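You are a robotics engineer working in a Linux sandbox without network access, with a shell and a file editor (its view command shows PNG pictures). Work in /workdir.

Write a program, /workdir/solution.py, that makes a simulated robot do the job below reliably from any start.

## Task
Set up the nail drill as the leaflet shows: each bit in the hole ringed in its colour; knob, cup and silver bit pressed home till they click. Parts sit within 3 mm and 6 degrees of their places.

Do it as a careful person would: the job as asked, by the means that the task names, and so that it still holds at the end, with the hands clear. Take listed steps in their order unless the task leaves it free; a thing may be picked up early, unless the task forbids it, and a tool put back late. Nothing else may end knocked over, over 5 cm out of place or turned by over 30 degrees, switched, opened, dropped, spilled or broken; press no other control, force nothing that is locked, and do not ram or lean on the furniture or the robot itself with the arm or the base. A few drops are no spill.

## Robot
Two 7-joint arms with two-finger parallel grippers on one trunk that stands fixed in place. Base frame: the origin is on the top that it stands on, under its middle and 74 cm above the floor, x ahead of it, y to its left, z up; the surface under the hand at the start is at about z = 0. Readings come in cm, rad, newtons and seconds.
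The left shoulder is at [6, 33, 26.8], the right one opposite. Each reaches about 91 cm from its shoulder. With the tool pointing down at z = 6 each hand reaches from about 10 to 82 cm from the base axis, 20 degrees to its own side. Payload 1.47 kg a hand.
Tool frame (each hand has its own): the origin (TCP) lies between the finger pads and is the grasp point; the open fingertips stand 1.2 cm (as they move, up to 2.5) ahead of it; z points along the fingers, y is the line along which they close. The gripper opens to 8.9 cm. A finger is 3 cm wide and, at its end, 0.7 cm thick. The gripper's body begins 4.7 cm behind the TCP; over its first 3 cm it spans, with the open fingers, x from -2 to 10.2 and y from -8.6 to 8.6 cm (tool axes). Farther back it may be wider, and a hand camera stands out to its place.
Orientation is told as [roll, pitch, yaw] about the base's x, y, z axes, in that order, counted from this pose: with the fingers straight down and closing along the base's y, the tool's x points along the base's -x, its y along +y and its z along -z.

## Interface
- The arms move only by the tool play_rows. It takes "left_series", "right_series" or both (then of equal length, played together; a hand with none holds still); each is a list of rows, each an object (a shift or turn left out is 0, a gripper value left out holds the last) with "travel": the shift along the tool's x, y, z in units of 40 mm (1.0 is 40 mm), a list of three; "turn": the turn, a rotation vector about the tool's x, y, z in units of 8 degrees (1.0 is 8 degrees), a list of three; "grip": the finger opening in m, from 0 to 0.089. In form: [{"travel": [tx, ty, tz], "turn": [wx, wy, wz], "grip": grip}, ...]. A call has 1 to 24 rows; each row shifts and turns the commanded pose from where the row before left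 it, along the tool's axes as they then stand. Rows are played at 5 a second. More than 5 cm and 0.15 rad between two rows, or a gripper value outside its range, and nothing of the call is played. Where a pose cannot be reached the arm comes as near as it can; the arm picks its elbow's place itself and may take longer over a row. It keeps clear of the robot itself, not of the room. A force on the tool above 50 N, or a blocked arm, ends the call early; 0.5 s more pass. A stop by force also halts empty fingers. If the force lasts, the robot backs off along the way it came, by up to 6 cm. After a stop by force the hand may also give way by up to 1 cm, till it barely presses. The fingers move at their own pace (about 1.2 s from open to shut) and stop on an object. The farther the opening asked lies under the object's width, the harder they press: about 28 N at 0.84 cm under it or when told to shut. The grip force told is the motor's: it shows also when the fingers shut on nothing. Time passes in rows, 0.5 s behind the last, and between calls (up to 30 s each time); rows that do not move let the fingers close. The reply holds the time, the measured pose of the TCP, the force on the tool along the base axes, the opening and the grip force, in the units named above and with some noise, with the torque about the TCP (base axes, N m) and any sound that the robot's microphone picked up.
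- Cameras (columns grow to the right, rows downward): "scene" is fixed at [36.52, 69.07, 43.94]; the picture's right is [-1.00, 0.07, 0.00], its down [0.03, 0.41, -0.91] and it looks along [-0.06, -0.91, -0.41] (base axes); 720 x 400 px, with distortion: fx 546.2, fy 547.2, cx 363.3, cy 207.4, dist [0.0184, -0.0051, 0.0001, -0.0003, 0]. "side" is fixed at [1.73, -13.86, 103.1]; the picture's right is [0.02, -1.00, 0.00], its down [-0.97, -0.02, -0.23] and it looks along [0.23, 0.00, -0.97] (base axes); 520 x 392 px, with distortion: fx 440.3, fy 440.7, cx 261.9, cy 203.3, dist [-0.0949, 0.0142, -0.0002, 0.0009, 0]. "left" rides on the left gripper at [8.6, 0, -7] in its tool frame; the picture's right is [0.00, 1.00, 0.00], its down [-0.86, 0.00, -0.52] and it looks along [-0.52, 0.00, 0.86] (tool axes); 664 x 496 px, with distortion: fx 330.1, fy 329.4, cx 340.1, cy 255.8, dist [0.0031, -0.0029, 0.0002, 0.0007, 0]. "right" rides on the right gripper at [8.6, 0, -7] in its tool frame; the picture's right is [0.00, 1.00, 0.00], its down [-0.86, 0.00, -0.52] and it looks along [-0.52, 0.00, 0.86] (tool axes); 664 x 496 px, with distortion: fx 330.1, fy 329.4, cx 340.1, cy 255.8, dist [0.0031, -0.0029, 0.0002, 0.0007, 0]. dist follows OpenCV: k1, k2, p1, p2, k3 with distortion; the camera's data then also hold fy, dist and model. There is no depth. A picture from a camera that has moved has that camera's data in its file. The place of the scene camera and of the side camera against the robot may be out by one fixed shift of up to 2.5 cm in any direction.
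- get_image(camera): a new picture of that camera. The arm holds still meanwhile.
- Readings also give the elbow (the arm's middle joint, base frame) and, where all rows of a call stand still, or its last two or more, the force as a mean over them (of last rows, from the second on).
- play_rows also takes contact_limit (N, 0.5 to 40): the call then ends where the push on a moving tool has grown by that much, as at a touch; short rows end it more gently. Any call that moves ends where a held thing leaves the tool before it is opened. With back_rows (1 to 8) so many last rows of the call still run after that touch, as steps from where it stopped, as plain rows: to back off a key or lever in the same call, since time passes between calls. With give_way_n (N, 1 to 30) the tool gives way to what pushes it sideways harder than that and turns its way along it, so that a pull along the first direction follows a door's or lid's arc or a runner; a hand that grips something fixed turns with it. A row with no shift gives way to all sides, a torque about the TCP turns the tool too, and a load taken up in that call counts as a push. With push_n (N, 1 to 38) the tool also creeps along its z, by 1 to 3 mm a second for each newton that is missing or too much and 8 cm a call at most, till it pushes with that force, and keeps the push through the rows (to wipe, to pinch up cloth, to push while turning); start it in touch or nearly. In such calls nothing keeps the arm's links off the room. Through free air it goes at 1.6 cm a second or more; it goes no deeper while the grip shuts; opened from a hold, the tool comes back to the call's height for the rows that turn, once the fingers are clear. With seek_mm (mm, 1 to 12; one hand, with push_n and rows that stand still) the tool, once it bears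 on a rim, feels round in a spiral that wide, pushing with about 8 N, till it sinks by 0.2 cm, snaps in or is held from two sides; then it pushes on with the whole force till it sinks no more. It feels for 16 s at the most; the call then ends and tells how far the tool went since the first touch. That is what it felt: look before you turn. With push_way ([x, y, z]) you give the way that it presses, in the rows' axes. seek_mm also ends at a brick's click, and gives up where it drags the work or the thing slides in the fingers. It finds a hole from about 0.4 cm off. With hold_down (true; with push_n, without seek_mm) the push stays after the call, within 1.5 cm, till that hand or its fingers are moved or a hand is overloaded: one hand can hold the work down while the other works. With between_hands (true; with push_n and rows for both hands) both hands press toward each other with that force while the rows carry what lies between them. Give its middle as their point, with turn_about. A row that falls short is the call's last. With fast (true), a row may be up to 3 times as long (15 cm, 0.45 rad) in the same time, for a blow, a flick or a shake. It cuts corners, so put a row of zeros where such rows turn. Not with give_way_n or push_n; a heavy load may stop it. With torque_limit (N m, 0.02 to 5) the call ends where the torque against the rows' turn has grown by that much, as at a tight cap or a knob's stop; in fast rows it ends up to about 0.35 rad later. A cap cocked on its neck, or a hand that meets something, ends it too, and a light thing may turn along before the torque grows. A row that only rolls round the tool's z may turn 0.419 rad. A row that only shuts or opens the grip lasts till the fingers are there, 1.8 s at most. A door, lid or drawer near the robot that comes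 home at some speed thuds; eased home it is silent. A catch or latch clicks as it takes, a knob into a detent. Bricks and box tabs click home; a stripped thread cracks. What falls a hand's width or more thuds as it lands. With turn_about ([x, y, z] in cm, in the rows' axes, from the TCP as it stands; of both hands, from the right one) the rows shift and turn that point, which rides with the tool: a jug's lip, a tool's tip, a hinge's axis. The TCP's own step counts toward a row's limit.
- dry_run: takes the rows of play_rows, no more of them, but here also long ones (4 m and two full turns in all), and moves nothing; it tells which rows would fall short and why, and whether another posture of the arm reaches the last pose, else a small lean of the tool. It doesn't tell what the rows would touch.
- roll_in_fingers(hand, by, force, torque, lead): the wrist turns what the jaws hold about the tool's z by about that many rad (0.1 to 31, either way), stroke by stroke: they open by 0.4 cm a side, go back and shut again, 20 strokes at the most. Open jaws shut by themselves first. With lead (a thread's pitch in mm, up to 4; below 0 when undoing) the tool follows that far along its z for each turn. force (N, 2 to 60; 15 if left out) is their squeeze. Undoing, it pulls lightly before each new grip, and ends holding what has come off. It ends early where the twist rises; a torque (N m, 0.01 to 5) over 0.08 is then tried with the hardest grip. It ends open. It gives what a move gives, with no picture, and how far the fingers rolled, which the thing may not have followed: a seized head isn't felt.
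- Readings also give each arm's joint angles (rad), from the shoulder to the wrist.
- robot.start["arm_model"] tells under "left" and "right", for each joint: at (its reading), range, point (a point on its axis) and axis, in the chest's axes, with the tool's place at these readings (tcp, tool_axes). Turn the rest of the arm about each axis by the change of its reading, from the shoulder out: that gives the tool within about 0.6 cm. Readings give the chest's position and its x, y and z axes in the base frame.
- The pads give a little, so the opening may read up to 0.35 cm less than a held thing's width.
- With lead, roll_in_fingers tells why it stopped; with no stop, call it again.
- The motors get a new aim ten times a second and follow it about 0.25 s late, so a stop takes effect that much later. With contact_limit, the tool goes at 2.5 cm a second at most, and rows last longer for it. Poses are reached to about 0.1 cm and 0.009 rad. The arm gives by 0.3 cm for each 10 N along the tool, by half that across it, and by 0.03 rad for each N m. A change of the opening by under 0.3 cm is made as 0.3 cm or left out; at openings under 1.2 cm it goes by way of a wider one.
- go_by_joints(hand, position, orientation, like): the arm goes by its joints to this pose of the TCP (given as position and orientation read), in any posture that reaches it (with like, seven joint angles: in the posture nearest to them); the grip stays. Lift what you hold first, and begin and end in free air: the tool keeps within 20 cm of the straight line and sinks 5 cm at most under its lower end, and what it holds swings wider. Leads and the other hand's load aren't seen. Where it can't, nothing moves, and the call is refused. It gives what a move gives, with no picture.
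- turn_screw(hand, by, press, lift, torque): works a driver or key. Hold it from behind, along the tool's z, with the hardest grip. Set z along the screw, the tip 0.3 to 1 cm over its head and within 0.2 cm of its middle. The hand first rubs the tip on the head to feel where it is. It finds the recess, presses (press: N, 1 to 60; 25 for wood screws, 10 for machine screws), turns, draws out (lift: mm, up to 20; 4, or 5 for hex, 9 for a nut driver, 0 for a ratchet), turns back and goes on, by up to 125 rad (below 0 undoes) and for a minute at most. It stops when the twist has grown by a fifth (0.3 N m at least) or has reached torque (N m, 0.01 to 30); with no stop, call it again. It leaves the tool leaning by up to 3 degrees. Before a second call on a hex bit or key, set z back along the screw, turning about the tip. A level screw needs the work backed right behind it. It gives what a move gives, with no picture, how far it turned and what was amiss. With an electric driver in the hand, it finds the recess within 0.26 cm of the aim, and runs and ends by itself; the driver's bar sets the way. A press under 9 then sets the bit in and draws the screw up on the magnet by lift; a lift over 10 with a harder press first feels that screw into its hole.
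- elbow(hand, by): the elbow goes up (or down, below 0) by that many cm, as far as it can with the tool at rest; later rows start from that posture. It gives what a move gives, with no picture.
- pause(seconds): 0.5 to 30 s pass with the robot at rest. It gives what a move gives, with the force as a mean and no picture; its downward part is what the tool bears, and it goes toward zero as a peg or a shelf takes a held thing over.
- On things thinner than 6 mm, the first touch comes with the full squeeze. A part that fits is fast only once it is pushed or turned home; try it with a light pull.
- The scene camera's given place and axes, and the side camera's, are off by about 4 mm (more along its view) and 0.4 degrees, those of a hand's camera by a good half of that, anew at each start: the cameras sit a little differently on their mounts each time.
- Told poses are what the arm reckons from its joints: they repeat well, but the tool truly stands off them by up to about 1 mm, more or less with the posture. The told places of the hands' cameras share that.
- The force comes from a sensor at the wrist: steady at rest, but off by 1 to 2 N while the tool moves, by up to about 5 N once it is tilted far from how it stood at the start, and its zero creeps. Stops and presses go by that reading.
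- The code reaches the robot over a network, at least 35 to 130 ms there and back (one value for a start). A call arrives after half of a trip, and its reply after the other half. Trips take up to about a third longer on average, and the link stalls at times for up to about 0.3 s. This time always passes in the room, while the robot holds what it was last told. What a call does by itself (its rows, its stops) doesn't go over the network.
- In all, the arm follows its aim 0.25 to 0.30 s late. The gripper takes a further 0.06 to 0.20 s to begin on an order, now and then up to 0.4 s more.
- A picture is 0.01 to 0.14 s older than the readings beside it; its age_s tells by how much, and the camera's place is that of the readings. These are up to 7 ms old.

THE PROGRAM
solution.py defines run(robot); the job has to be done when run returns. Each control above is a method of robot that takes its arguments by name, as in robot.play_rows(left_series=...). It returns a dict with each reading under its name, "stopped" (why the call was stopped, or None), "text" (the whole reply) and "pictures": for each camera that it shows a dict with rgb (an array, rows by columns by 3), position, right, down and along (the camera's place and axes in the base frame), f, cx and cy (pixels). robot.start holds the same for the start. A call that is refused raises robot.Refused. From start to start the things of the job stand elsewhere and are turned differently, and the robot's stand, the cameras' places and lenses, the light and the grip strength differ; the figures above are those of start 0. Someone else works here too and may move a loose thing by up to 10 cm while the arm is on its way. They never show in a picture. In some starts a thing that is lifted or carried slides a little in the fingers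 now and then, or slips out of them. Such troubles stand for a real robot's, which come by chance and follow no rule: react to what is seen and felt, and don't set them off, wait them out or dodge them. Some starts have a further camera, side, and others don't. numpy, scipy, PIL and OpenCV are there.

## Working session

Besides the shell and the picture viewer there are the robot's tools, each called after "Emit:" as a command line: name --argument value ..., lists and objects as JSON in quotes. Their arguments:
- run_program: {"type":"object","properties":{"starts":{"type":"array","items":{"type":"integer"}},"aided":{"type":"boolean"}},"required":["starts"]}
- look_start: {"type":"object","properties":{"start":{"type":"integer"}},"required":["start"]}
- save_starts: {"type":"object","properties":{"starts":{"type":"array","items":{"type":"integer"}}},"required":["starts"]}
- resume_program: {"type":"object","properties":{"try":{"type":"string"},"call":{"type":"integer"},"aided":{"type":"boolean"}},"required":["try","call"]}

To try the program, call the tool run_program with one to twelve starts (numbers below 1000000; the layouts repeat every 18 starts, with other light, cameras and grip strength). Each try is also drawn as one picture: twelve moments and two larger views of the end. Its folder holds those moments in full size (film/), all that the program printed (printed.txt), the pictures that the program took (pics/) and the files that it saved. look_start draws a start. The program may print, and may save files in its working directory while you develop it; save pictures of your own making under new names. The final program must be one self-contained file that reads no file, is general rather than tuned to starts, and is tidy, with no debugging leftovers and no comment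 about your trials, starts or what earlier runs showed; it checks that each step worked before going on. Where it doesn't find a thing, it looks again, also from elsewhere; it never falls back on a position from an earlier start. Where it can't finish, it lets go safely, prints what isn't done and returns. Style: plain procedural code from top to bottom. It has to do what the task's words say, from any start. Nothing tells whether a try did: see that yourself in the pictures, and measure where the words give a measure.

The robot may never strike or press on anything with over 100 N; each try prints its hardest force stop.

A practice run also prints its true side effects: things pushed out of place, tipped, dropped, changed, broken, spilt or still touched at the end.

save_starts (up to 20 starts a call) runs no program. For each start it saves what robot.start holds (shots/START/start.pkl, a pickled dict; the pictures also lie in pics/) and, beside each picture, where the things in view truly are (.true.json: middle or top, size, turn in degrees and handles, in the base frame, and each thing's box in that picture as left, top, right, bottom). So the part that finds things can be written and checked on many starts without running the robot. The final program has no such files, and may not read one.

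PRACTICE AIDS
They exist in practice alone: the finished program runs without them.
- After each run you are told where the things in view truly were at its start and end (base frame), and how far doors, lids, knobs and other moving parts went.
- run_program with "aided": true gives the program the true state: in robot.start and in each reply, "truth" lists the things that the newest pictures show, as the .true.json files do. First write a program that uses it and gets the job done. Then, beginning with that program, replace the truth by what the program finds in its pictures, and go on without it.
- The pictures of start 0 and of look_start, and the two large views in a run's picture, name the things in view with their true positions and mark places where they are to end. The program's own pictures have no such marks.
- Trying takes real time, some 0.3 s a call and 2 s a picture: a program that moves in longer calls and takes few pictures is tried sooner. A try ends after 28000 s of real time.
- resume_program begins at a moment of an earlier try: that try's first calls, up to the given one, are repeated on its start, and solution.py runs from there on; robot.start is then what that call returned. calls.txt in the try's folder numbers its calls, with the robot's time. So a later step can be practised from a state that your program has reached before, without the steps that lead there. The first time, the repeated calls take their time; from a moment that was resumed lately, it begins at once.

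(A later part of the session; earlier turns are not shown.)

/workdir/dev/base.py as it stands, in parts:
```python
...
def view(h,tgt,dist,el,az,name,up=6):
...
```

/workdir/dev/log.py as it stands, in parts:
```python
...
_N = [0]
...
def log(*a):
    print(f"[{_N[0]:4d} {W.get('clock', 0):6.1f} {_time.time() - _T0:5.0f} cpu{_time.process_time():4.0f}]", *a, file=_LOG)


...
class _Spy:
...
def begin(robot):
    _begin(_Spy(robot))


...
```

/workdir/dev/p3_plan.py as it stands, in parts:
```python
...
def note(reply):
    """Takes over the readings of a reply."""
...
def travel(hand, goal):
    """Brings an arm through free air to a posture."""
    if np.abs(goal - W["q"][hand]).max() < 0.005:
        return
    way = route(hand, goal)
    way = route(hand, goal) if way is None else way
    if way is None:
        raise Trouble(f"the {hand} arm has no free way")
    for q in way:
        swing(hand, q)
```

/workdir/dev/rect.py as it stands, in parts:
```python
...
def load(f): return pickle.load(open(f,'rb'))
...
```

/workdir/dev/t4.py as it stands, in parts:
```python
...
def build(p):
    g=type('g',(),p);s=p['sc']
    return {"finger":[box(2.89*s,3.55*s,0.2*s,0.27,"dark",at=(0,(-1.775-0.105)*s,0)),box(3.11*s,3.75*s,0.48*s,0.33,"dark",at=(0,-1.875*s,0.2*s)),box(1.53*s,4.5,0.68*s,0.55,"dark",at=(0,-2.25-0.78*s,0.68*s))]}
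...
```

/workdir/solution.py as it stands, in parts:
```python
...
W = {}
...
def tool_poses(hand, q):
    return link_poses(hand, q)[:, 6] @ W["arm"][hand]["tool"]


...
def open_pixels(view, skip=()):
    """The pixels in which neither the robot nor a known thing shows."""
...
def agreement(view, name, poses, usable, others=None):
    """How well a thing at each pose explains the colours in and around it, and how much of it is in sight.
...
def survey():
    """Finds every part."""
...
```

```bash
cd /workdir && cat dev/p9_job.py dev/log.py dev/env.py dev/vw.py dev/build.sh
```

```text
# ---------------------------------------------------------------- taking a part

def review(view, wanted):
    """Measures the wanted part anew, and follows any other thing that has been moved."""
    for name, pose in list(W["at"].items()):
        if name not in W["in"] and name not in (wanted, "leaflet", "rest"):
            skip = (name,) + BENEATH.get(name, ())
            score, weight = judge([view], name, pose, skip)
            if weight[0] > 1 and (score[0] < 0.2 or name == W["in"].get(wanted)):
                moved = search([view], name, near=middle_of(name, pose), radius=11, least=0.45)
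                log("review", name, score, weight, pp(pose), "->", None if moved is None else pp(moved))  #DEV
                if moved is not None:
                    found_at(name, moved)
    middle = middle_of(wanted, W["at"][wanted])
    for radius in (2, 11):
        pose = search([view], wanted, near=middle, radius=radius)
        log("recheck", wanted, round(max(one[0] for one in W["found"]), 2), pp(W["at"][wanted]), "->", None if pose is None else pp(pose))  #DEV
        if pose is not None:
            return found_at(wanted, pose)
    forget(wanted, middle)
    raise Trouble(f"the {wanted} is not where it was")


def forget(name, near):
    W["at"].pop(name, None)
    W["in"].pop(name, None)
    W["last seen"][name], W["views"] = near, []
    W["unseen"][:] = 1


def is_held(hand, name):
    return abs(W["width"][hand] - GRIPS[kind(name)][2] + 0.1) < 0.45


def fetch(name, place):
    """Takes up a part so that it can be brought to its place."""
    width = GRIPS[kind(name)][2]
    for _ in range(4):
        plan = plan_fetch(name, place)
        hand = plan["hand"]
        log("plan", name, hand, round(plan["cost"], 1), pp(plan["hold"]))  #DEV
        if not np.isfinite(plan["cost"]):
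            raise Trouble(f"there is no way to take the {name}")
        park(other_hand(hand))
        if abs(W["width"][hand] - width - GAPE) > 0.3:
            set_width(hand, width + GAPE)
        travel(hand, plan["q"])
        review(look(hand), name)
        pose = spun_like(name, W["at"][name], plan["path"][1] @ inv(plan["hold"]))
        path = pick_paths(name, pose[None], plan["hold"][None])[0]
        near = np.linalg.norm(path[0, 1, :3, 3] - plan["path"][1, :3, 3]) < 1.5
        if near and np.linalg.norm(turn_between(path[0, 1], plan["path"][1])) < 0.2 and np.isfinite(
                hand_costs(path, width + GAPE, obstacles((name,)))[0]):
            break
    else:
        raise Trouble(f"the {name} cannot be come at")
    above, tool = path[0]
    touch = is_lying(pose) and width < 2
    move(hand, (between(above, tool, 0.25), 1.5))
    reply = move(hand, (shifted(tool, Z * 0.6), 0.5), (shifted(tool, Z * -0.4 * touch), 0.12 if touch else 0.2), contact_limit=5)
    log("pick landing", W["tool"][hand][:3, 3] - tool[:3, 3])  #DEV
    if W["tool"][hand][2, 3] > tool[2, 3] + 0.4:
        move(hand, (above, 1.5))
        raise Trouble(f"the fingers met something over the {name}: {reply['stopped']}")
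    set_width(hand, 0)
    if not is_held(hand, name):
        set_width(hand, width + GAPE)
        move(hand, (above, 1.5))
        raise Trouble(f"the fingers did not close on the {name}")
    W["held"][hand] = name, inv(plan["hold"])
    del W["at"][name]
    W["in"].pop(name, None)
    rise = above[:3, 3] - tool[:3, 3]
    reply = move(hand, (shifted(W["tool"][hand], 0.35 * rise), 0.5), (shifted(W["tool"][hand], rise), 1.5))
    if reply["stopped"]:
        raise Trouble(f"lifting the {name}: {reply['stopped']}")


# ---------------------------------------------------------------- putting a part in its place

def watch(hand, name, place):
    """Brings the other hand's camera to where it sees the part and its seat from a second side."""
    low, high = (tool_for(hand, place, height) for height in (0, place["depth"] + 0.7))
    pose, mouth = high @ W["held"][hand][1], apply(home(place), Z * place["depth"])
    own = (high @ W["mount"][hand])[:3, 3] - mouth
    distance = 18 + 1.1 * model(name)["reach"]
    slabs, eyes, costs = hand_slabs(high, W["width"][hand]) + occluders(), [], []
    points = np.vstack([pose[:3, 3], mouth + 0.2 * Z, apply(pose, model(name)["skin"])])
    for bearing in np.arange(20) * np.pi / 10:
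        for rise in (0.35, 0.55, 0.8):
            eyes.append(mouth + distance * (rot(Z * bearing) @ rot(-Y * rise) @ X))
            unseen = blocked(points, eyes[-1], slabs).any(1)
            across = abs(np.sin(bearing - np.arctan2(own[1], own[0])))
            costs.append(8 * unseen[2:].mean() + 4 * unseen[:2].sum() + 5 * (1 - across) ** 1.5)
    tools = np.concatenate([viewpoints(other_hand(hand), eye, mouth + 1.5 * Z, 8) for eye in eyes])
    sink = low[:3, 3] - W["tool"][hand][:3, 3]
    wrist = arm_balls(hand, link_poses(hand, W["q"][hand]))[0, 17:]
    reserved = hand_slabs(low, W["width"][hand]) + [post(ball + sink - 4 * Z, ball, 4.5) for ball in wrist]
    if not stand_at(other_hand(hand), tools, np.repeat(costs, 8), reserved):
        raise Trouble(f"the {name} cannot be watched")
    log("watch cost", round(costs[np.linalg.norm(np.array(eyes) - (W["tool"][other_hand(hand)] @ W["mount"][other_hand(hand)])[:3, 3], axis=1).argmin()], 1), "of", round(min(costs), 1))  #DEV


def tool_for(hand, place, height):
    """The tool pose that holds the part square over its seat, at a height."""
    name, grip = W["held"][hand]
    return spun_like(name, home(place) @ frame(Z * height), W["tool"][hand] @ grip) @ inv(grip)


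def height_over(hand, place):
    return (inv(home(place)) @ W["tool"][hand] @ W["held"][hand][1])[2, 3]


def track(views, name, pose, axes, slack, others, tries):
    """Fits a thing from its expected pose and from others round it; gives the best and how well that is borne out."""
    found = []
    for count in range(tries):
        stray = W["dice"].normal(0, slack) * (count > 0)
        start = axes @ frame(stray[:3], stray[3:]) @ inv(axes) @ pose
        fitted, borne, total = fit(views, name, start, slack, axes, others=others, spans=(10, 6, 3, 2))
        colour = np.array([agreement(view, name, fitted[None], 0 * view["free"], others) for view in views])[..., 0]
        score = borne * (colour[:, 0] @ colour[:, 1] / (colour[:, 1].sum() + 0.01)) ** 0.5 * min(1, total / 60)
        found.append((score - 0.04 * (count > 0), borne, total, fitted))
        if count == 0 and score > 0.8:
            break
    best = max(found, key=lambda one: one[0])
    log("    track", name, np.round(best[:3], 2), "first", round(found[0][0], 2), "moved", (inv(axes) @ best[3] @ inv(pose) @ axes)[:3, 3], np.degrees(turn_between(pose, best[3]) @ axes[:3, :3]))  #DEV
    return best[3], best[0]


def look_at_seat(name, place, pose):
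    """Pictures of both hands' cameras, each set right by how it shows the part's holder."""
    holder, views = place["holder"], [look(hand) for hand in HANDS]
    others = occluders((holder, name)) + (slabs_of(name, pose) if name != "hood" else [])
    axes = W["at"][holder] @ frame(model(holder)["middle"])
    slack = (0.2, 0.2, 0.2, 0.03, 0.03, 0) if holder == "handpiece" else (0.2, 0.2, 0.15, 0, 0, 0.02 * (holder != "cup"))
    seen, score = track(views, holder, W["at"][holder], axes, slack, others, 4)
    if score < 0.3:
        raise Trouble(f"the {holder} is not where it was")
    place_at(holder, seen)
    mouth = home(place) @ frame(Z * place["depth"])
    for view in views:
        motion = align([(view, holder, seen)], (0.06, 0.06, 0.06, 0.002, 0.002, 0.002), mouth, others, (4, 3, 2))[0]
        view["camera"] = inv(motion) @ view["camera"]
        log("    view shift", (inv(mouth) @ motion @ mouth)[:3, 3])  #DEV
    return views


def measure_grip(hand, place):
    """Finds how the part stands against its seat, and takes that as the way it sits in the fingers."""
    name, grip = W["held"][hand]
    pose = W["tool"][hand] @ grip
    views = look_at_seat(name, place, pose)
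    slack = (0.3, 0.3, 0.3, 0.06, 0.06, 0.03 * (name in ("block", "hood")))
    seen, score = track(views, name, pose, pose @ frame(Z * GRIPS[kind(name)][0]), slack, occluders(), 12)
    keep(views, [(name, seen), (place["holder"], W["at"][place["holder"]])])  #DEV
    if score < 0.3:
        raise Trouble(f"the {name} is not seen in the fingers")
    W["held"][hand] = name, inv(W["tool"][hand]) @ seen
    log("  part vs seat", pp(inv(home(place)) @ seen))  #DEV
    return np.linalg.norm(apply(inv(home(place)) @ seen, [0 * Z, Z])[:, :2], axis=1).max()


def steady(reply, name):
    if reply["stopped"]:
        raise Trouble(f"stopped with the {name}: {reply['stopped']}")


def bring_over(hand, name, place):
    """Carries a part over its seat, with the other hand watching."""
    for _ in range(3):
        cost, _, q = plan_placing(hand, name, inv(W["held"][hand][1])[None], place)
        if not np.isfinite(cost[0]):
            break
        park(other_hand(hand))
        travel(hand, q[0])
        watch(hand, name, place)
        measure_grip(hand, place)
        short = short_by(name, inv(W["held"][hand][1])[None], place)[0]
        path = np.array([[tool_for(hand, place, place["depth"] + 4.5), tool_for(hand, place, short)]])
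        if np.isfinite(hand_costs(path, W["width"][hand] + LET_GO, obstacles((name,)))[0]):
            return
    raise Trouble(f"there is no way to put the {name} in its place")


def insert(hand, name, place):
    """Lowers a part into or onto its seat by feel, aiming anew where it lands on the rim."""
    depth = place["depth"]
    for _ in range(4):
        for _ in range(3):
            if name == "hood" and height_over(hand, place) > depth + 4:
                steady(move(hand, (tool_for(hand, place, depth + 4), 1.0)), name)
            steady(move(hand, (tool_for(hand, place, depth + 0.8), 0.8)), name)
            if measure_grip(hand, place) < 0.2:
                break
        short = short_by(name, inv(W["held"][hand][1])[None], place)[0]
        end = short if short > 0.2 else -0.2
        legs = [(depth + 0.35, 0.25), (max(depth - 0.5, end), 0.12), (end + 0.5, 0.3), (end, 0.12)]
        legs = [(tool_for(hand, place, height), step) for height, step in legs if height == depth + 0.35 or height <= max(depth - 0.5, end)]
        reply = move(hand, *legs, contact_limit=7)
        log("  inserted to", round(height_over(hand, place), 2), "short", round(short, 2), "of", depth, pp(inv(home(place)) @ W["tool"][hand] @ W["held"][hand][1]))  #DEV
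        if not is_held(hand, name):
            raise Trouble(f"the {name} left the fingers")
        if height_over(hand, place) < depth - 0.35:
            return
    raise Trouble(f"the {name} does not go in")


def press(hand, force):
    """Pushes straight down; tells whether something clicked."""
    way = (W["tool"][hand][:3, :3].T @ -Z).tolist()
    reply = play(hand, [{}] * 8, push_n=force, push_way=way)
    log("  press", reply["text"][:0], [l for l in reply["text"].split("\n") if not l.startswith(("left_", "right_", "chest", "clock"))])  #DEV
    return "click" in reply["text"]


def deliver(hand, name, place):
    bring_over(hand, name, place)
    insert(hand, name, place)
    if place["click"]:
        press(hand, 25)
        log("  pressed to", round(height_over(hand, place), 2))  #DEV
    pose = W["tool"][hand] @ W["held"].pop(hand)[1]
    set_width(hand, GRIPS[kind(name)][2] + LET_GO)
    W["at"][name], W["in"][name] = spun_like(name, home(place), pose), place["holder"]
    move(hand, (shifted(W["tool"][hand], Z * 1.5), 0.5), (shifted(W["tool"][hand], Z * (6.5 if name in ("hood", "handpiece") else 5)), 1.5))
    views = look_at_seat(name, place, W["at"][name])
    slack = (0.15, 0.15, 0.4, 0.04, 0.04, 0.02 * (name in ("block", "hood")))
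    seen, score = track(views, name, W["at"][name], W["at"][name] @ frame(Z * place["depth"]), slack, occluders((name,)), 8)
    keep(views, [(name, seen), (place["holder"], W["at"][place["holder"]])])  #DEV
    log("PLACED", name, round(score, 2), pp(inv(home(place)) @ seen))  #DEV
    W["at"][name] = seen


def set_in(name, place):
    for _ in range(3):
        try:
            holding = [hand for hand in W["held"] if W["held"][hand][0] == name]
            if holding and not is_held(holding[0], name):
                forget(name, W["tool"][holding[0]][:3, 3])
                del W["held"][holding[0]]
            if not W["held"]:
                hunt([name], W["last seen"].get(name, W["at"]["base"][:3, 3]), 15)
                fetch(name, place)
            return deliver(next(iter(W["held"])), name, place)
        except Trouble as trouble:
            log("TROUBLE", trouble)  #DEV
            print(trouble)
    raise Trouble(f"the {name} could not be set in")


def run(robot):
    begin(robot)
    W["last seen"] = {}
    try:
        survey()
        steps = [("block", seat("base", RECESS, BASE_TOP, 0.8))]
        steps += [(colour + " bit", seat("block", HOLES[i], BLOCK_TOP, 1.5))
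                  for colour, i in (("red", 5), ("blue", 3), ("green", 0), ("yellow", 1), ("pink", 2), ("white", 4))]
        steps += [(name, seat("block", PEGS[i], BLOCK_TOP + 1.4, 1.4, False)) for name, i in (
            ("orange sleeve 1", 0), ("purple sleeve 1", 2), ("orange sleeve 2", 1), ("purple sleeve 2", 3))]
        steps += [("hood", seat("block", (0, 0), BLOCK_TOP, 1.2, False)), ("knob", seat("base", SHAFT, 6, 0.9, False, True)),
                  ("brush", seat("base", BRUSH_HOLE, BASE_TOP, 2)), ("cup", seat("base", WELL, BASE_TOP, 1, click=True)),
                  ("handpiece", seat("cup", (0, 0), 4.4, 4)), ("silver bit", seat("handpiece", (0, 0), 12, 1.5, click=True))]
        for name, place in steps:
            try:  #DEV
                set_in(name, place)
            except Trouble as trouble:  #DEV
                log("GAVE UP", trouble)  #DEV
                if W["held"] or name == "block":  #DEV
                    break  #DEV
        for hand in HANDS:
            park(hand)
    except Exception:
        log(_tb.format_exc())


# ================================================================ development only
import pickle as _pickle, time as _time, traceback as _tb
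_LOG = open("log.txt", "a", buffering=1)
_T0 = _time.time()
_N = [0]
np.set_printoptions(precision=2, suppress=True, linewidth=200)


def log(*a):
    print(f"[{_N[0]:4d} {W.get('clock', 0):6.1f} {_time.time() - _T0:5.0f} cpu{_time.process_time():4.0f}]", *a, file=_LOG)


def pp(p):
    return f"{p[:3, 3].round(2)} z{p[:3, 2].round(3)} yaw{np.degrees(yaw_of(p)):.1f}"


class _Spy:
    def __init__(self, robot):
        self.r, self.start, self.Refused = robot, robot.start, robot.Refused

    def __getattr__(self, name):
        def call(**k):
            _N[0] += 1
            try:
                r = getattr(self.r, name)(**k)
            except self.Refused as e:
                _N[0] -= 1
                log("   REFUSED", name, str(e)[:300], k if name == "go_by_joints" else "")
                raise
            W["clock"] = r.get("clock", W.get("clock", 0))
            if "truth" in r:
                W["truth"] = r["truth"]
            if name in ("play_rows", "go_by_joints"):
                h = k.get("hand") or ("left" if "left_series" in k else "right")
                o = {a: b for a, b in k.items() if a not in ("hand", "left_series", "right_series", "position", "orientation", "like")}
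                n = len(k.get(h + "_series", []))
                extra = [l for l in r["text"].split("\n") if any(w in l.lower() for w in ("sound", "click", "thud", "short", "left the", "slid", "heard", "seek", "touch"))]
                dq = f" dq{np.abs(np.subtract(k['like'], r[h + '_joint angles'])).max():.2f} q{np.round(r[h + '_joint angles'], 1)}" if "like" in k else ""
                log("   ", name[:4], h[0], n, o or "", r[h + "_position"], "F", r[h + "_contact_force"], "w", r[h + "_width"], "g", r[h + "_gripper_force"], dq,
                    "STOP " + str(r["stopped"])[:90] if r["stopped"] else "", [e[:200] for e in extra] or "")
            elif name == "dry_run":
                log("    dry", r["text"][:200])
            return r
        return call


_look = look


def look(hand):
    v = _look(hand)
    v["id"] = _N[0]
    d = {k: x for k, x in v.items() if k in ("hand", "rgb", "tool", "camera", "focal", "centre", "dist", "width", "q", "id", "other hand")}
    d["at"], d["held"], d["mount"], d["truth"] = dict(W["at"]), dict(W["held"]), dict(W["mount"]), W.get("truth")
    d["rgb"] = cv2.imencode(".png", d["rgb"])[1]
    _pickle.dump(d, open(f"v{_N[0]:04d}.pkl", "wb"))
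    log("    look", hand, pp(v["tool"]))
    return v


_begin = begin


def begin(robot):
    _begin(_Spy(robot))


def keep(views, items):
    """Saves crops with the fitted outlines."""
    ims = []
    for v in views:
        n, p = items[0]
        u = project(v, apply(p, model(n)["skin"]))
        c, h = (u.min(0) + u.max(0)) / 2, max(60, np.ptp(u, axis=0).max() * 0.75)
        s = 200 / h
        M = np.array([[s, 0, 200 - s * c[0]], [0, s, 200 - s * c[1]]])
        im = cv2.warpAffine((255 * (v["rgb"][:, :, ::-1] / 255.) ** 0.7).astype(np.uint8), M, (400, 400), flags=cv2.INTER_CUBIC)
        for k, (n, p) in enumerate(items):
            loc, st = contours(v, n, p, occluders((n,)))
            for e in project(v, apply(p, loc)) @ M[:, :2].T + M[:, 2]:
                cv2.circle(im, (int(e[0] * 16), int(e[1] * 16)), 12, (0, 255, 0) if k == 0 else (0, 200, 255), -1, cv2.LINE_AA, 4)
        ims.append(im)
    im = np.hstack(ims)
    cv2.putText(im, f"{_N[0]} {items[0][0]}", (4, 14), 0, 0.5, (0, 0, 255), 1)
    cv2.imwrite(f"k{_N[0]:04d}.jpg", im)
import sys,os,pickle,glob,time,json
sys.path.insert(0,'/workdir/dev')
for _f in sorted(glob.glob('/workdir/dev/p[0-9]_*.py')): exec(compile(open(_f).read(),_f,'exec'))
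from vw import *
np.set_printoptions(precision=3,suppress=True,linewidth=180)
class _R: pass
def setup(layout=0):
    r=_R(); r.start=pickle.load(open(f'/workdir/shots/{layout%18}/start.pkl','rb')); begin(r)
setup(0)
def oldview(f,hand,width=8.87):
    p=pickle.load(open(f,'rb')); cam=told_camera(p)
    return prepare(dict(hand=hand,rgb=p['rgb'],tool=cam@inv(W['told mount'][hand]),camera=cam,focal=np.array([p['f'],p['fy']]),centre=np.array([p['cx'],p['cy']]),dist=p['dist'],width=width,id=os.path.basename(f)[:-4]))
_prep=prepare
def prepare(v):
    if 'other hand' not in v:
        o=other_hand(v['hand']);v['other hand']=hand_slabs(tool_poses(o,v['q'][o])[0],8.9) if 'q' in v else []
    return _prep(v)
def log(*a): pass
def lv(d,i): return prepare(loadv(f'{d}/v{i:04d}.pkl'))
def overlay(v,items,centre=None,h=None,size=440,others=(),gam=0.7,found=False):
    """items: list of (name, pose)"""
    P=[(n,p,contours(v,n,p,others)) for n,p in items]
    if centre is None:
        n,p=items[0]; u=project(v,apply(p,model(n)['skin'])); centre=(u.min(0)+u.max(0))/2
        if h is None: h=max(14,(u.max(0)-u.min(0)).max()*0.62)
    s=size/(2*h)
    M=np.array([[s,0,size/2-s*centre[0]],[0,s,size/2-s*centre[1]]])
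    im=cv2.warpAffine(show(v,gam),M,(size,size),flags=cv2.INTER_CUBIC)
    for n,p,(loc,st) in P:
        if not len(loc): continue
        a=project(v,apply(p,loc-st*0.22))@M[:,:2].T+M[:,2]; b=project(v,apply(p,loc+st*0.22))@M[:,:2].T+M[:,2]
        for x,y in zip(a,b): cv2.line(im,tuple(int(t*16) for t in x),tuple(int(t*16) for t in y),(0,255,0),1,cv2.LINE_AA,4)
    return im
def pp(p): return f"{p[:3,3].round(2)} z{p[:3,2].round(3)} yaw{np.degrees(yaw_of(p)):.1f}"
TN={'bit block':'block','green bullet bit':'green bit','yellow barrel bit':'yellow bit','blue ball bit':'blue bit','red drum bit':'red bit','wire brush':'brush','orange sanding sleeve':'orange sleeve','purple sanding sleeve':'purple sleeve','clear hood':'hood','drill handpiece':'handpiece','speed knob':'knob','charging cup':'cup','bit strip':'rack','pink cone bit':'pink bit','white flame bit':'white bit','handpiece rest':'rest','silver carbide bit':'silver bit','nail drill leaflet':'leaflet'}
def true_pose(x):
    n=TN[x['name']]; R=rot(Z*np.radians(x['yaw']))@rot(X*np.radians(x['tilt'] if x['tilt']>10 else 0))
    if n=='leaflet': return n,frame(x['centre'],R)@frame((0,-x['size'][1]/2,-x['size'][2]/2))
    p=frame(x['centre'],R)@frame((0,0,-x['size'][2]/2))
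    if x['tilt']==0 and x['foot_top_z'][0]==0: p[2,3]=0
    return n,p
def truth_of(V):
    T={}
    for v in V:
        for x in v.get('truth') or []:
            if x['name'] not in TN: print('unknown',x);continue
            n,p=true_pose(x)
            if 'sleeve' in n:
                k=[m for m in T if m.startswith(n) and np.linalg.norm(T[m][:3,3]-p[:3,3])<1]
                n=k[0] if k else n+' '+str(1+sum(m.startswith(n) for m in T))
            T.setdefault(n,p)
    return T
import pickle,glob,sys,cv2,numpy as np
def loadv(f):
    v=pickle.load(open(f,'rb')); v['rgb']=cv2.imdecode(v['rgb'],1); v['file']=f; return v
def views(d): return [loadv(f) for f in sorted(glob.glob(d+'/v*.pkl'))]
def show(v,gam=0.8): return np.clip(255*(v['rgb'][:,:,::-1]/255.)**gam,0,255).astype(np.uint8).copy()
def sheet(ims,c,out='v/a.png',s=1.0,names=None):
    ims=[cv2.resize(i,None,fx=s,fy=s,interpolation=cv2.INTER_CUBIC if s>1 else cv2.INTER_AREA) if s!=1 else i.copy() for i in ims]
    if names:
        for i,n in zip(ims,names): cv2.putText(i,str(n),(4,14),0,0.5,(0,255,255),1)
    H=max(i.shape[0] for i in ims);Wd=max(i.shape[1] for i in ims)
    ims=[np.pad(i,((0,H-i.shape[0]+2),(0,Wd-i.shape[1]+2),(0,0))) for i in ims]
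    while len(ims)%c: ims.append(ims[0]*0)
    cv2.imwrite(out,np.vstack([np.hstack(ims[i:i+c]) for i in range(0,len(ims),c)]))
if __name__=='__main__':
    d=sys.argv[1];c=int(sys.argv[2]);s=float(sys.argv[3]);ids=[int(x) for x in sys.argv[4:]]
    V=[loadv(f'{d}/v{i:04d}.pkl') for i in ids] if ids else views(d)
    sheet([show(v) for v in V],c,s=s,names=[v['id'] for v in V])
#!/bin/bash
cd /workdir; cat dev/p[0-9]_*.py dev/log.py $1 > solution.py; python -m pyflakes solution.py 2>/dev/null; python -c "import ast;ast.parse(open('solution.py').read())"
```

View /workdir/start0/pics/000_scene.png

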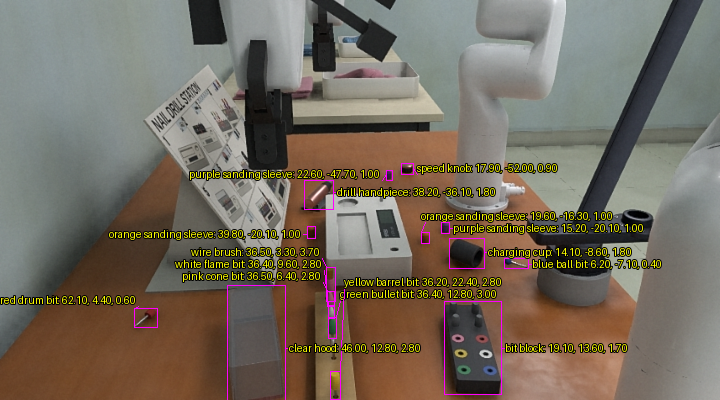

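```bash
cd /workdir && cat runs/009_start0/log.txt | cut -c1-260 | tail -70; cat runs/009_start0/calls.txt | tail -12; ls runs/009_start0 v; cat shots/0/pics/000_side.true.json | head -c 5000
```

```text
[  28   38.1    53 cpu  13] found block 0.46 [19.1  13.42  0.01] z[0. 0. 1.] yaw-96.2
[  28   38.1    57 cpu  16] found handpiece 0.62 [ 40.46 -30.81   1.8 ] z[-0.37 -0.93  0.  ] yaw-21.5
[  28   38.1    59 cpu  17] found hood 0.75 [46.06 12.58 -0.  ] z[0. 0. 1.] yaw99.7
[  28   38.1    62 cpu  19] found cup 0.57 [ 15.77 -10.4    1.78] z[-0.66  0.76  0.  ] yaw-139.0
[  28   38.1    65 cpu  21] found purple sleeve 1 0.69 [ 22.74 -47.79  -0.  ] z[0. 0. 1.] yaw-126.2
[  28   38.1    65 cpu  22] found purple sleeve 2 0.54 [ 15.24 -20.29  -0.  ] z[0. 0. 1.] yaw-144.2
[  28   38.1    68 cpu  23] found orange sleeve 1 0.59 [ 39.86 -20.23  -0.  ] z[0. 0. 1.] yaw-9.5
[  28   38.1    71 cpu  25] found orange sleeve 2 0.41 [ 19.69 -16.49  -0.  ] z[0. 0. 1.] yaw-9.2
[  29   58.0    84 cpu  25]     go_b l 0  [41.75, 14.37, 18.79] F [-0.4, -0.1, -0.5] w 8.87 g 0.1  dq0.08 q[0.3 0.  0.1 2.1 0.1 1.3 0.4]  
[  30   58.0    87 cpu  25]     look left [41.72 14.31 18.81] z[-0.28 -0.01 -0.96] yaw1.1
[  30   58.0    91 cpu  27] found brush 0.48 [36.66  3.2   0.63] z[-0.02 -0.01  1.  ] yaw-89.1
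[  30   58.0    93 cpu  29] found green bit 0.6 [36.48 12.7   0.6 ] z[ 0.01 -0.02  1.  ] yaw-89.1
[  30   58.0    95 cpu  30] found yellow bit 0.53 [36.3  22.31  0.6 ] z[-0.01 -0.02  1.  ] yaw-89.1
[  30   58.0    96 cpu  31] found pink bit 0.58 [36.6   6.37  0.61] z[-0.01 -0.04  1.  ] yaw-89.0
[  30   58.0   100 cpu  34] found white bit 0.33 [36.52  9.51  0.6 ] z[-0. -0.  1.] yaw-89.1
[  30   58.0   102 cpu  35] found blue bit 0.44 [ 4.77 -6.33  0.13] z[ 0.88 -0.45  0.13] yaw62.8
[  30   58.0   103 cpu  35] found red bit 0.66 [62.77  5.81  0.6 ] z[-0.33 -0.94  0.  ] yaw-19.0
[  30   58.0   106 cpu  38] found silver bit 0.35 [36.44 15.9   0.6 ] z[-0.01 -0.02  1.  ] yaw-89.1
[  30   58.0   106 cpu  38] hunt ['knob'] [ -2.  -16.    0.5]
[  31   73.8   117 cpu  38]     go_b l 0  [22.13, 49.98, 37.95] F [-0.1, 0.2, -0.3] w 8.87 g 0.0  dq0.05 q[-0.7 -0.8 -0.1  2.3 -0.   1.7 -1.5]  
[  32   76.8   120 cpu  38]     go_b r 0  [11.24, -10.93, 19.72] F [2.1, 2.2, 1.7] w 8.87 g 0.1  dq0.01 q[ 0.9 -0.4 -0.   2.6  0.4  1.5 -1.5]  
[  33   76.8   122 cpu  38]     look right [ 11.3  -10.91  19.63] z[-0.63 -0.11 -0.77] yaw122.6
[  33   76.8   122 cpu  39] hunt ['knob'] [ 22.  -44.    0.5]
[  34   78.4   124 cpu  39]     go_b l 0  [22.15, 49.98, 37.96] F [0.1, 0.1, -0.3] w 8.87 g 0.1  dq0.05 q[-0.7 -0.8 -0.1  2.3 -0.   1.7 -1.5]  
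[  35   80.6   126 cpu  39]     go_b r 0  [30.18, -39.78, 22.54] F [0.7, 1.1, 0.7] w 8.87 g 0.0  dq0.02 q[-0.1 -0.5 -0.   2.5 -0.1  1.5 -1.4]  
[  36   80.6   128 cpu  39]     look right [ 30.19 -39.84  22.53] z[-0.31 -0.06 -0.95] yaw72.9
[  36   80.6   128 cpu  40] found knob 0.47 [ 17.88 -52.13  -0.  ] z[0. 0. 1.] yaw145.7
[  36   80.6   128 cpu  40] plan block right 0.4 [-0.    0.    3.43] z[ 0.  0. -1.] yaw180.0
[  37   83.3   131 cpu  40]     go_b l 0  [22.04, 49.98, 37.97] F [-0.1, 0.0, -0.2] w 8.87 g 0.1  dq0.05 q[-0.7 -0.8 -0.1  2.3 -0.   1.7 -1.5]  
[  38   84.5   132 cpu  40]     play r 1  [30.2, -39.71, 22.54] F [0.7, 1.2, 0.9] w 6.61 g 0.2   
[  39   87.0   135 cpu  40]     go_b r 0  [19.11, 13.46, 7.94] F [0.1, -0.3, 0.0] w 6.61 g 0.0  dq0.04 q[ 1.3  0.3  0.   2.2 -0.   0.7 -0.2]  
[  40   87.0   136 cpu  40]     look right [19.09 13.39  7.94] z[-0. -0. -1.] yaw83.7
[  40   87.0   137 cpu  41] recheck block 0.69 [19.1  13.42  0.01] z[0. 0. 1.] yaw-96.2 -> [19.1  13.59  0.1 ] z[0. 0. 1.] yaw-96.1
[  41   88.5   138 cpu  41]     play r 1  [19.1, 13.51, 6.9] F [0.1, -0.2, -0.1] w 6.61 g 0.2   
[  42   90.9   139 cpu  41]     play r 9 {'contact_limit': 5} [19.1, 13.57, 3.56] F [0.0, 0.1, 0.1] w 6.61 g 0.1   
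[  42   90.9   139 cpu  41] pick landing [-0.   -0.02  0.03]
[  43   92.9   141 cpu  41]     play r 1  [19.1, 13.57, 3.57] F [-0.1, -0.7, 0.0] w 4.99 g 27.2   
[  44   94.7   144 cpu  41]     play r 6  [19.06, 13.57, 8.07] F [0.1, 0.0, -1.2] w 4.99 g 27.8   
[  45   95.5   145 cpu  41]     go_b l 0  [22.04, 49.98, 37.97] F [-0.1, 0.2, -0.5] w 8.87 g 0.1  dq0.05 q[-0.7 -0.8 -0.1  2.3 -0.   1.7 -1.5]  
[  46   97.2   148 cpu  41]     go_b r 0  [32.63, -11.35, 20.01] F [-0.2, -0.2, -0.8] w 4.99 g 27.9  dq0.01 q[ 0.7 -0.4  0.   2.5  0.   1.  -0.9]  
[  47   98.3   150 cpu  41]     go_b r 0  [32.58, -11.33, 12.97] F [0.1, -0.3, -0.8] w 4.99 g 27.3  dq0.01 q[ 0.7 -0.3  0.   2.6  0.   0.8 -0.9]  
[  48  104.4   163 cpu  45]     go_b l 0  [42.64, 0.64, 15.11] F [-1.9, -3.8, -3.7] w 8.87 g 0.0  dq0.03 q[ 0.3  0.4  0.   2.   1.   1.4 -0.2]  
[  48  104.4   163 cpu  45] watch cost 3.7 of 0.7
[  49  104.4   165 cpu  45]     look left [42.63  0.56 15.15] z[-0.51 -0.69 -0.51] yaw-14.8
[  50  104.4   166 cpu  45]     look right [ 32.56 -11.4   12.94] z[-0.   -0.01 -1.  ] yaw90.1
[  50  104.4   166 cpu  45] Traceback (most recent call last):
  File "solution.py", line 1657, in run
    set_in(name, place)
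    ~~~~~~^^^^^^^^^^^^^
  File "solution.py", line 1635, in set_in
    return deliver(next(iter(W["held"])), name, place)
  File "solution.py", line 1608, in deliver
    bring_over(hand, name, place)
    ~~~~~~~~~~^^^^^^^^^^^^^^^^^^^
  File "solution.py", line 1568, in bring_over
    measure_grip(hand, place)
    ~~~~~~~~~~~~^^^^^^^^^^^^^
  File "solution.py", line 1543, in measure_grip
    views = look_at_seat(name, place, pose)
  File "solution.py", line 1527, in look_at_seat
    seen, score = track(views, holder, W["at"][holder], axes, slack, others, 4)
                  ~~~~~^^^^^^^^^^^^^^^^^^^^^^^^^^^^^^^^^^^^^^^^^^^^^^^^^^^^^^^^
  File "solution.py", line 1511, in track
    colour = np.array([agreement(view, name, fitted[None], 0 * view["free"], others) for view in views])[..., 0]
                       ~~~~~~~~~^^^^^^^^^^^^^^^^^^^^^^^^^^^^^^^^^^^^^^^^^^^^^^^^^^^^
  File "solution.py", line 947, in agreement
    weight = facing * sample(view["no arm"], pixels) * ~hidden(view, apply(poses[0], shape["centre"][faces]), others)
                             ~~~~^^^^^^^^^^
KeyError: 'no arm'

39 87.0 s go_by_joints
40 87.1 s get_image
41 88.5 s play_rows
42 90.9 s play_rows
43 92.9 s play_rows
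44 94.7 s play_rows
45 95.5 s go_by_joints
46 97.2 s go_by_joints
47 98.3 s go_by_joints
48 104.4 s go_by_joints
49 104.5 s get_image
50 104.6 s get_image
runs/009_start0:
calls.txt
film
film.png
log.txt
pics
printed.txt
solution.py
v0002.pkl
v0004.pkl
v0006.pkl
v0009.pkl
v0011.pkl
v0013.pkl
v0018.pkl
v0022.pkl
v0024.pkl
v0026.pkl
v0030.pkl
v0033.pkl
v0036.pkl
v0040.pkl
v0049.pkl
v0050.pkl

v:
a.png
b.png
c.png
d.png
leaf0.png
leaf1.png
leaf2.png
leaf3.png
leaf4.png
leaf5.png
m_scene0.png
m_scene1.png
m_scene2.png
m_side0.png
m_side1.png
m_side2.png
t6_0.png
t6_7.png
{"time_s": 0.0, "things": [{"name": "bit block", "centre": [19.1, 13.6, 1.7], "size": [15.0, 5.0, 3.4], "yaw": -96.0, "tilt": 0, "foot_top_z": [0.0, 3.4], "box": [115, 211, 181, 241]}, {"name": "green bullet bit", "centre": [36.4, 12.8, 3.0], "size": [1.0, 1.0, 4.7], "yaw": 91.0, "tilt": 3, "foot_top_z": [0.6, 5.3]}, {"name": "yellow barrel bit", "centre": [36.2, 22.4, 2.8], "size": [1.0, 1.0, 4.4], "yaw": 91.0, "tilt": 3, "foot_top_z": [0.6, 5.0], "box": [113, 151, 119, 158]}, {"name": "pink cone bit", "centre": [36.5, 6.4, 2.8], "size": [0.9, 0.9, 4.3], "yaw": 91.0, "tilt": 3, "foot_top_z": [0.6, 4.9]}, {"name": "blue ball bit", "centre": [6.2, -7.1, 0.4], "size": [1.1, 1.1, 3.7], "yaw": 63.0, "tilt": 82, "foot_top_z": [-0.4, 1.2], "box": [228, 276, 237, 291]}, {"name": "white flame bit", "centre": [36.4, 9.6, 2.8], "size": [0.8, 0.8, 4.4], "yaw": 91.0, "tilt": 3, "foot_top_z": [0.6, 5.0]}, {"name": "red drum bit", "centre": [62.1, 4.4, 0.6], "size": [1.2, 1.2, 3.7], "yaw": -24.0, "tilt": 90, "foot_top_z": [0.0, 1.2], "box": [192, 64, 206, 71]}, {"name": "wire brush", "centre": [36.5, 3.3, 3.7], "size": [1.2, 1.2, 6.2], "yaw": 91.0, "tilt": 0, "foot_top_z": [0.6, 6.8], "box": [189, 148, 197, 160]}, {"name":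 "orange sanding sleeve", "centre": [39.8, -20.1, 1.0], "size": [1.3, 1.3, 1.9], "yaw": 155.0, "tilt": 0, "foot_top_z": [0.0, 1.9], "box": [287, 145, 293, 152]}, {"name": "orange sanding sleeve", "centre": [19.6, -16.3, 1.0], "size": [1.3, 1.3, 1.9], "yaw": 48.0, "tilt": 0, "foot_top_z": [0.0, 1.9], "box": [271, 225, 276, 231]}, {"name": "purple sanding sleeve", "centre": [15.2, -20.1, 1.0], "size": [1.3, 1.3, 1.9], "yaw": 161.0, "tilt": 0, "foot_top_z": [0.0, 1.9], "box": [286, 243, 292, 249]}, {"name": "purple sanding sleeve", "centre": [22.6, -47.7, 1.0], "size": [1.3, 1.3, 1.9], "yaw": 38.0, "tilt": 0, "foot_top_z": [0.0, 1.9], "box": [399, 216, 406, 222]}, {"name": "clear hood", "centre": [46.0, 12.8, 2.8], "size": [15.7, 5.7, 5.5], "yaw": -81.0, "tilt": 0, "foot_top_z": [0.0, 5.5], "box": [124, 100, 193, 138]}, {"name": "drill handpiece", "centre": [38.2, -36.1, 1.8], "size": [2.4, 2.4, 12.0], "yaw": -21.0, "tilt": 90, "foot_top_z": [0.4, 3.2], "box": [331, 142, 377, 167]}, {"name": "speed knob", "centre": [17.9, -52.0, 0.9], "size": [2.8, 2.8, 1.7], "yaw": 120.0, "tilt": 0, "foot_top_z": [0.0, 1.7], "box": [414, 232, 428, 245]}, {"name": "charging cup", "centre": [14.1, -8.6, 1.8], "size": [3.6, 3.6, 4.4], "yaw": -48.0, "tilt": 90, "foot_top_z": [0.0, 3.6], "box": [228, 238, 252, 261]}]}
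```

```bash
cd /workdir && python - <<'E'
import re
def sub(f,a,b,c=1):
    s=open(f).read(); assert a in s,(f,a); open(f,'w').write(s.replace(a,b,c))
sub('dev/p9_job.py','agreement(view, name, fitted[None], 0 * view["free"], others)','agreement(view, name, fitted[None], 0 * open_pixels(view), others)')
sub('dev/p3_plan.py','''    if np.abs(goal - W["q"][hand]).max() < 0.005:
        return
''','''    there = np.abs(tool_poses(hand, goal)[0] - W["tool"][hand])
    if np.abs(goal - W["q"][hand]).max() < 0.15 and there[:3, 3].max() < 0.25 and there[:3, :3].max() < 0.02:
        return
''')
sub('dev/p9_job.py','''        for name, place in steps:
            try:  #DEV
''','''        for name, place in steps:
            if name in W["done"]:  #DEV
                continue  #DEV
            checkpoint()  #DEV
            W["done"].append(name)  #DEV
            try:  #DEV
''')
sub('dev/p9_job.py','''    begin(robot)
    W["last seen"] = {}
    try:
        survey()
''','''    try:
        if not resumed(robot):  #DEV
            begin(robot)
            W["last seen"], W["done"] = {}, []
            survey()
''')
open('dev/log.py','a').write('''

RESUME = None


def checkpoint():
    d = {k: v for k, v in W.items() if k not in ("robot", "views", "models", "found")}
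    _pickle.dump(d, open(f"c{_N[0]:04d}.pkl", "wb"))
    log("checkpoint")


def resumed(robot):
    if RESUME:
        W.update(_pickle.load(open(RESUME, "rb")), robot=_Spy(robot), views=[])
        _N[0] = int(RESUME[-8:-4])
        note(robot.start)
    return RESUME
''')
E
cat > dev/res.sh <<'E'
#!/bin/bash
# res.sh rundir call
cd /workdir; dev/build.sh; printf "RESUME = '/workdir/runs/$1/c%04d.pkl'\n" $2 >> solution.py; ls runs/$1/c$(printf %04d $2).pkl
E
chmod +x dev/res.sh; dev/build.sh; cat runs/009_start0/printed.txt | head
```

```text
the left arm has no free way
the left arm has no free way
```

Emit:
run_program --starts '[0]' --aided true

```text
start 0: the program ran to its end; ended at 214 s after 96 calls; force stops 0; side effects: drill green is still touched; picture: runs/010_start0/film.png
truly, at the start (base frame, cm): bit block middle [19.1, 13.6, 1.7], turned -96.0 degrees; green bullet bit middle [36.4, 12.8, 3.0], turned 91.0 degrees; yellow barrel bit middle [36.2, 22.4, 2.8], turned 91.0 degrees; pink cone bit middle [36.5, 6.4, 2.8], turned 91.0 degrees; blue ball bit middle [6.2, -7.1, 0.4], turned 63.0 degrees; white flame bit middle [36.4, 9.6, 2.8], turned 91.0 degrees; red drum bit middle [62.1, 4.4, 0.6], turned -24.0 degrees; wire brush middle [36.5, 3.3, 3.7], turned 91.0 degrees; orange sanding sleeve middle [39.8, -20.1, 1.0], turned 155.0 degrees; orange sanding sleeve middle [19.6, -16.3, 1.0], turned 48.0 degrees; purple sanding sleeve middle [15.2, -20.1, 1.0], turned 161.0 degrees; purple sanding sleeve middle [22.6, -47.7, 1.0], turned 38.0 degrees; clear hood middle [46.0, 12.8, 2.8], turned -81.0 degrees; drill handpiece middle [38.2, -36.1, 1.8], turned -21.0 degrees; speed knob middle [17.9, -52.0, 0.9], turned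 120.0 degrees; charging cup middle [14.1, -8.6, 1.8], turned -48.0 degrees
truly, at the end (base frame, cm): bit block middle [32.5, -11.2, 6.1], turned -90.0 degrees; green bullet bit middle [21.8, 50.1, 35.1], turned 134.0 degrees; yellow barrel bit middle [36.2, 22.4, 2.8], turned 91.0 degrees; pink cone bit middle [36.5, 6.4, 2.8], turned 91.0 degrees; blue ball bit middle [31.0, -5.3, 6.8], turned 91.0 degrees; white flame bit middle [36.4, 9.6, 2.8], turned 91.0 degrees; red drum bit middle [62.1, 4.4, 0.6], turned -24.0 degrees; wire brush middle [36.5, 3.3, 3.7], turned 91.0 degrees; orange sanding sleeve middle [39.8, -20.1, 1.0], turned 155.0 degrees; orange sanding sleeve middle [19.6, -16.3, 1.0], turned 48.0 degrees; purple sanding sleeve middle [15.2, -20.1, 1.0], turned 161.0 degrees; purple sanding sleeve middle [22.6, -47.7, 1.0], turned 38.0 degrees; clear hood middle [46.0, 12.8, 2.8], turned -81.0 degrees; drill handpiece middle [38.2, -36.1, 1.8], turned -21.0 degrees; speed knob middle [17.9, -52.0, 0.9], turned 120.0 degrees; charging cup middle [14.1, -8.6, 1.8], turned -48.0 degrees
the left arm has no free way
the left arm has no free way
there is no way to take the red bit
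there is no way to take the red bit
there is no way to take the red bit
the right arm has no free way
the right arm has no free way
the right arm has no free way
the green bit cannot be watched
the right arm has no free way
the right arm has no free way
the right arm has no free way
the green bit cannot be watched
the right arm has no free way
the right arm has no free way
the right arm has no free way
the green bit cannot be watched
```

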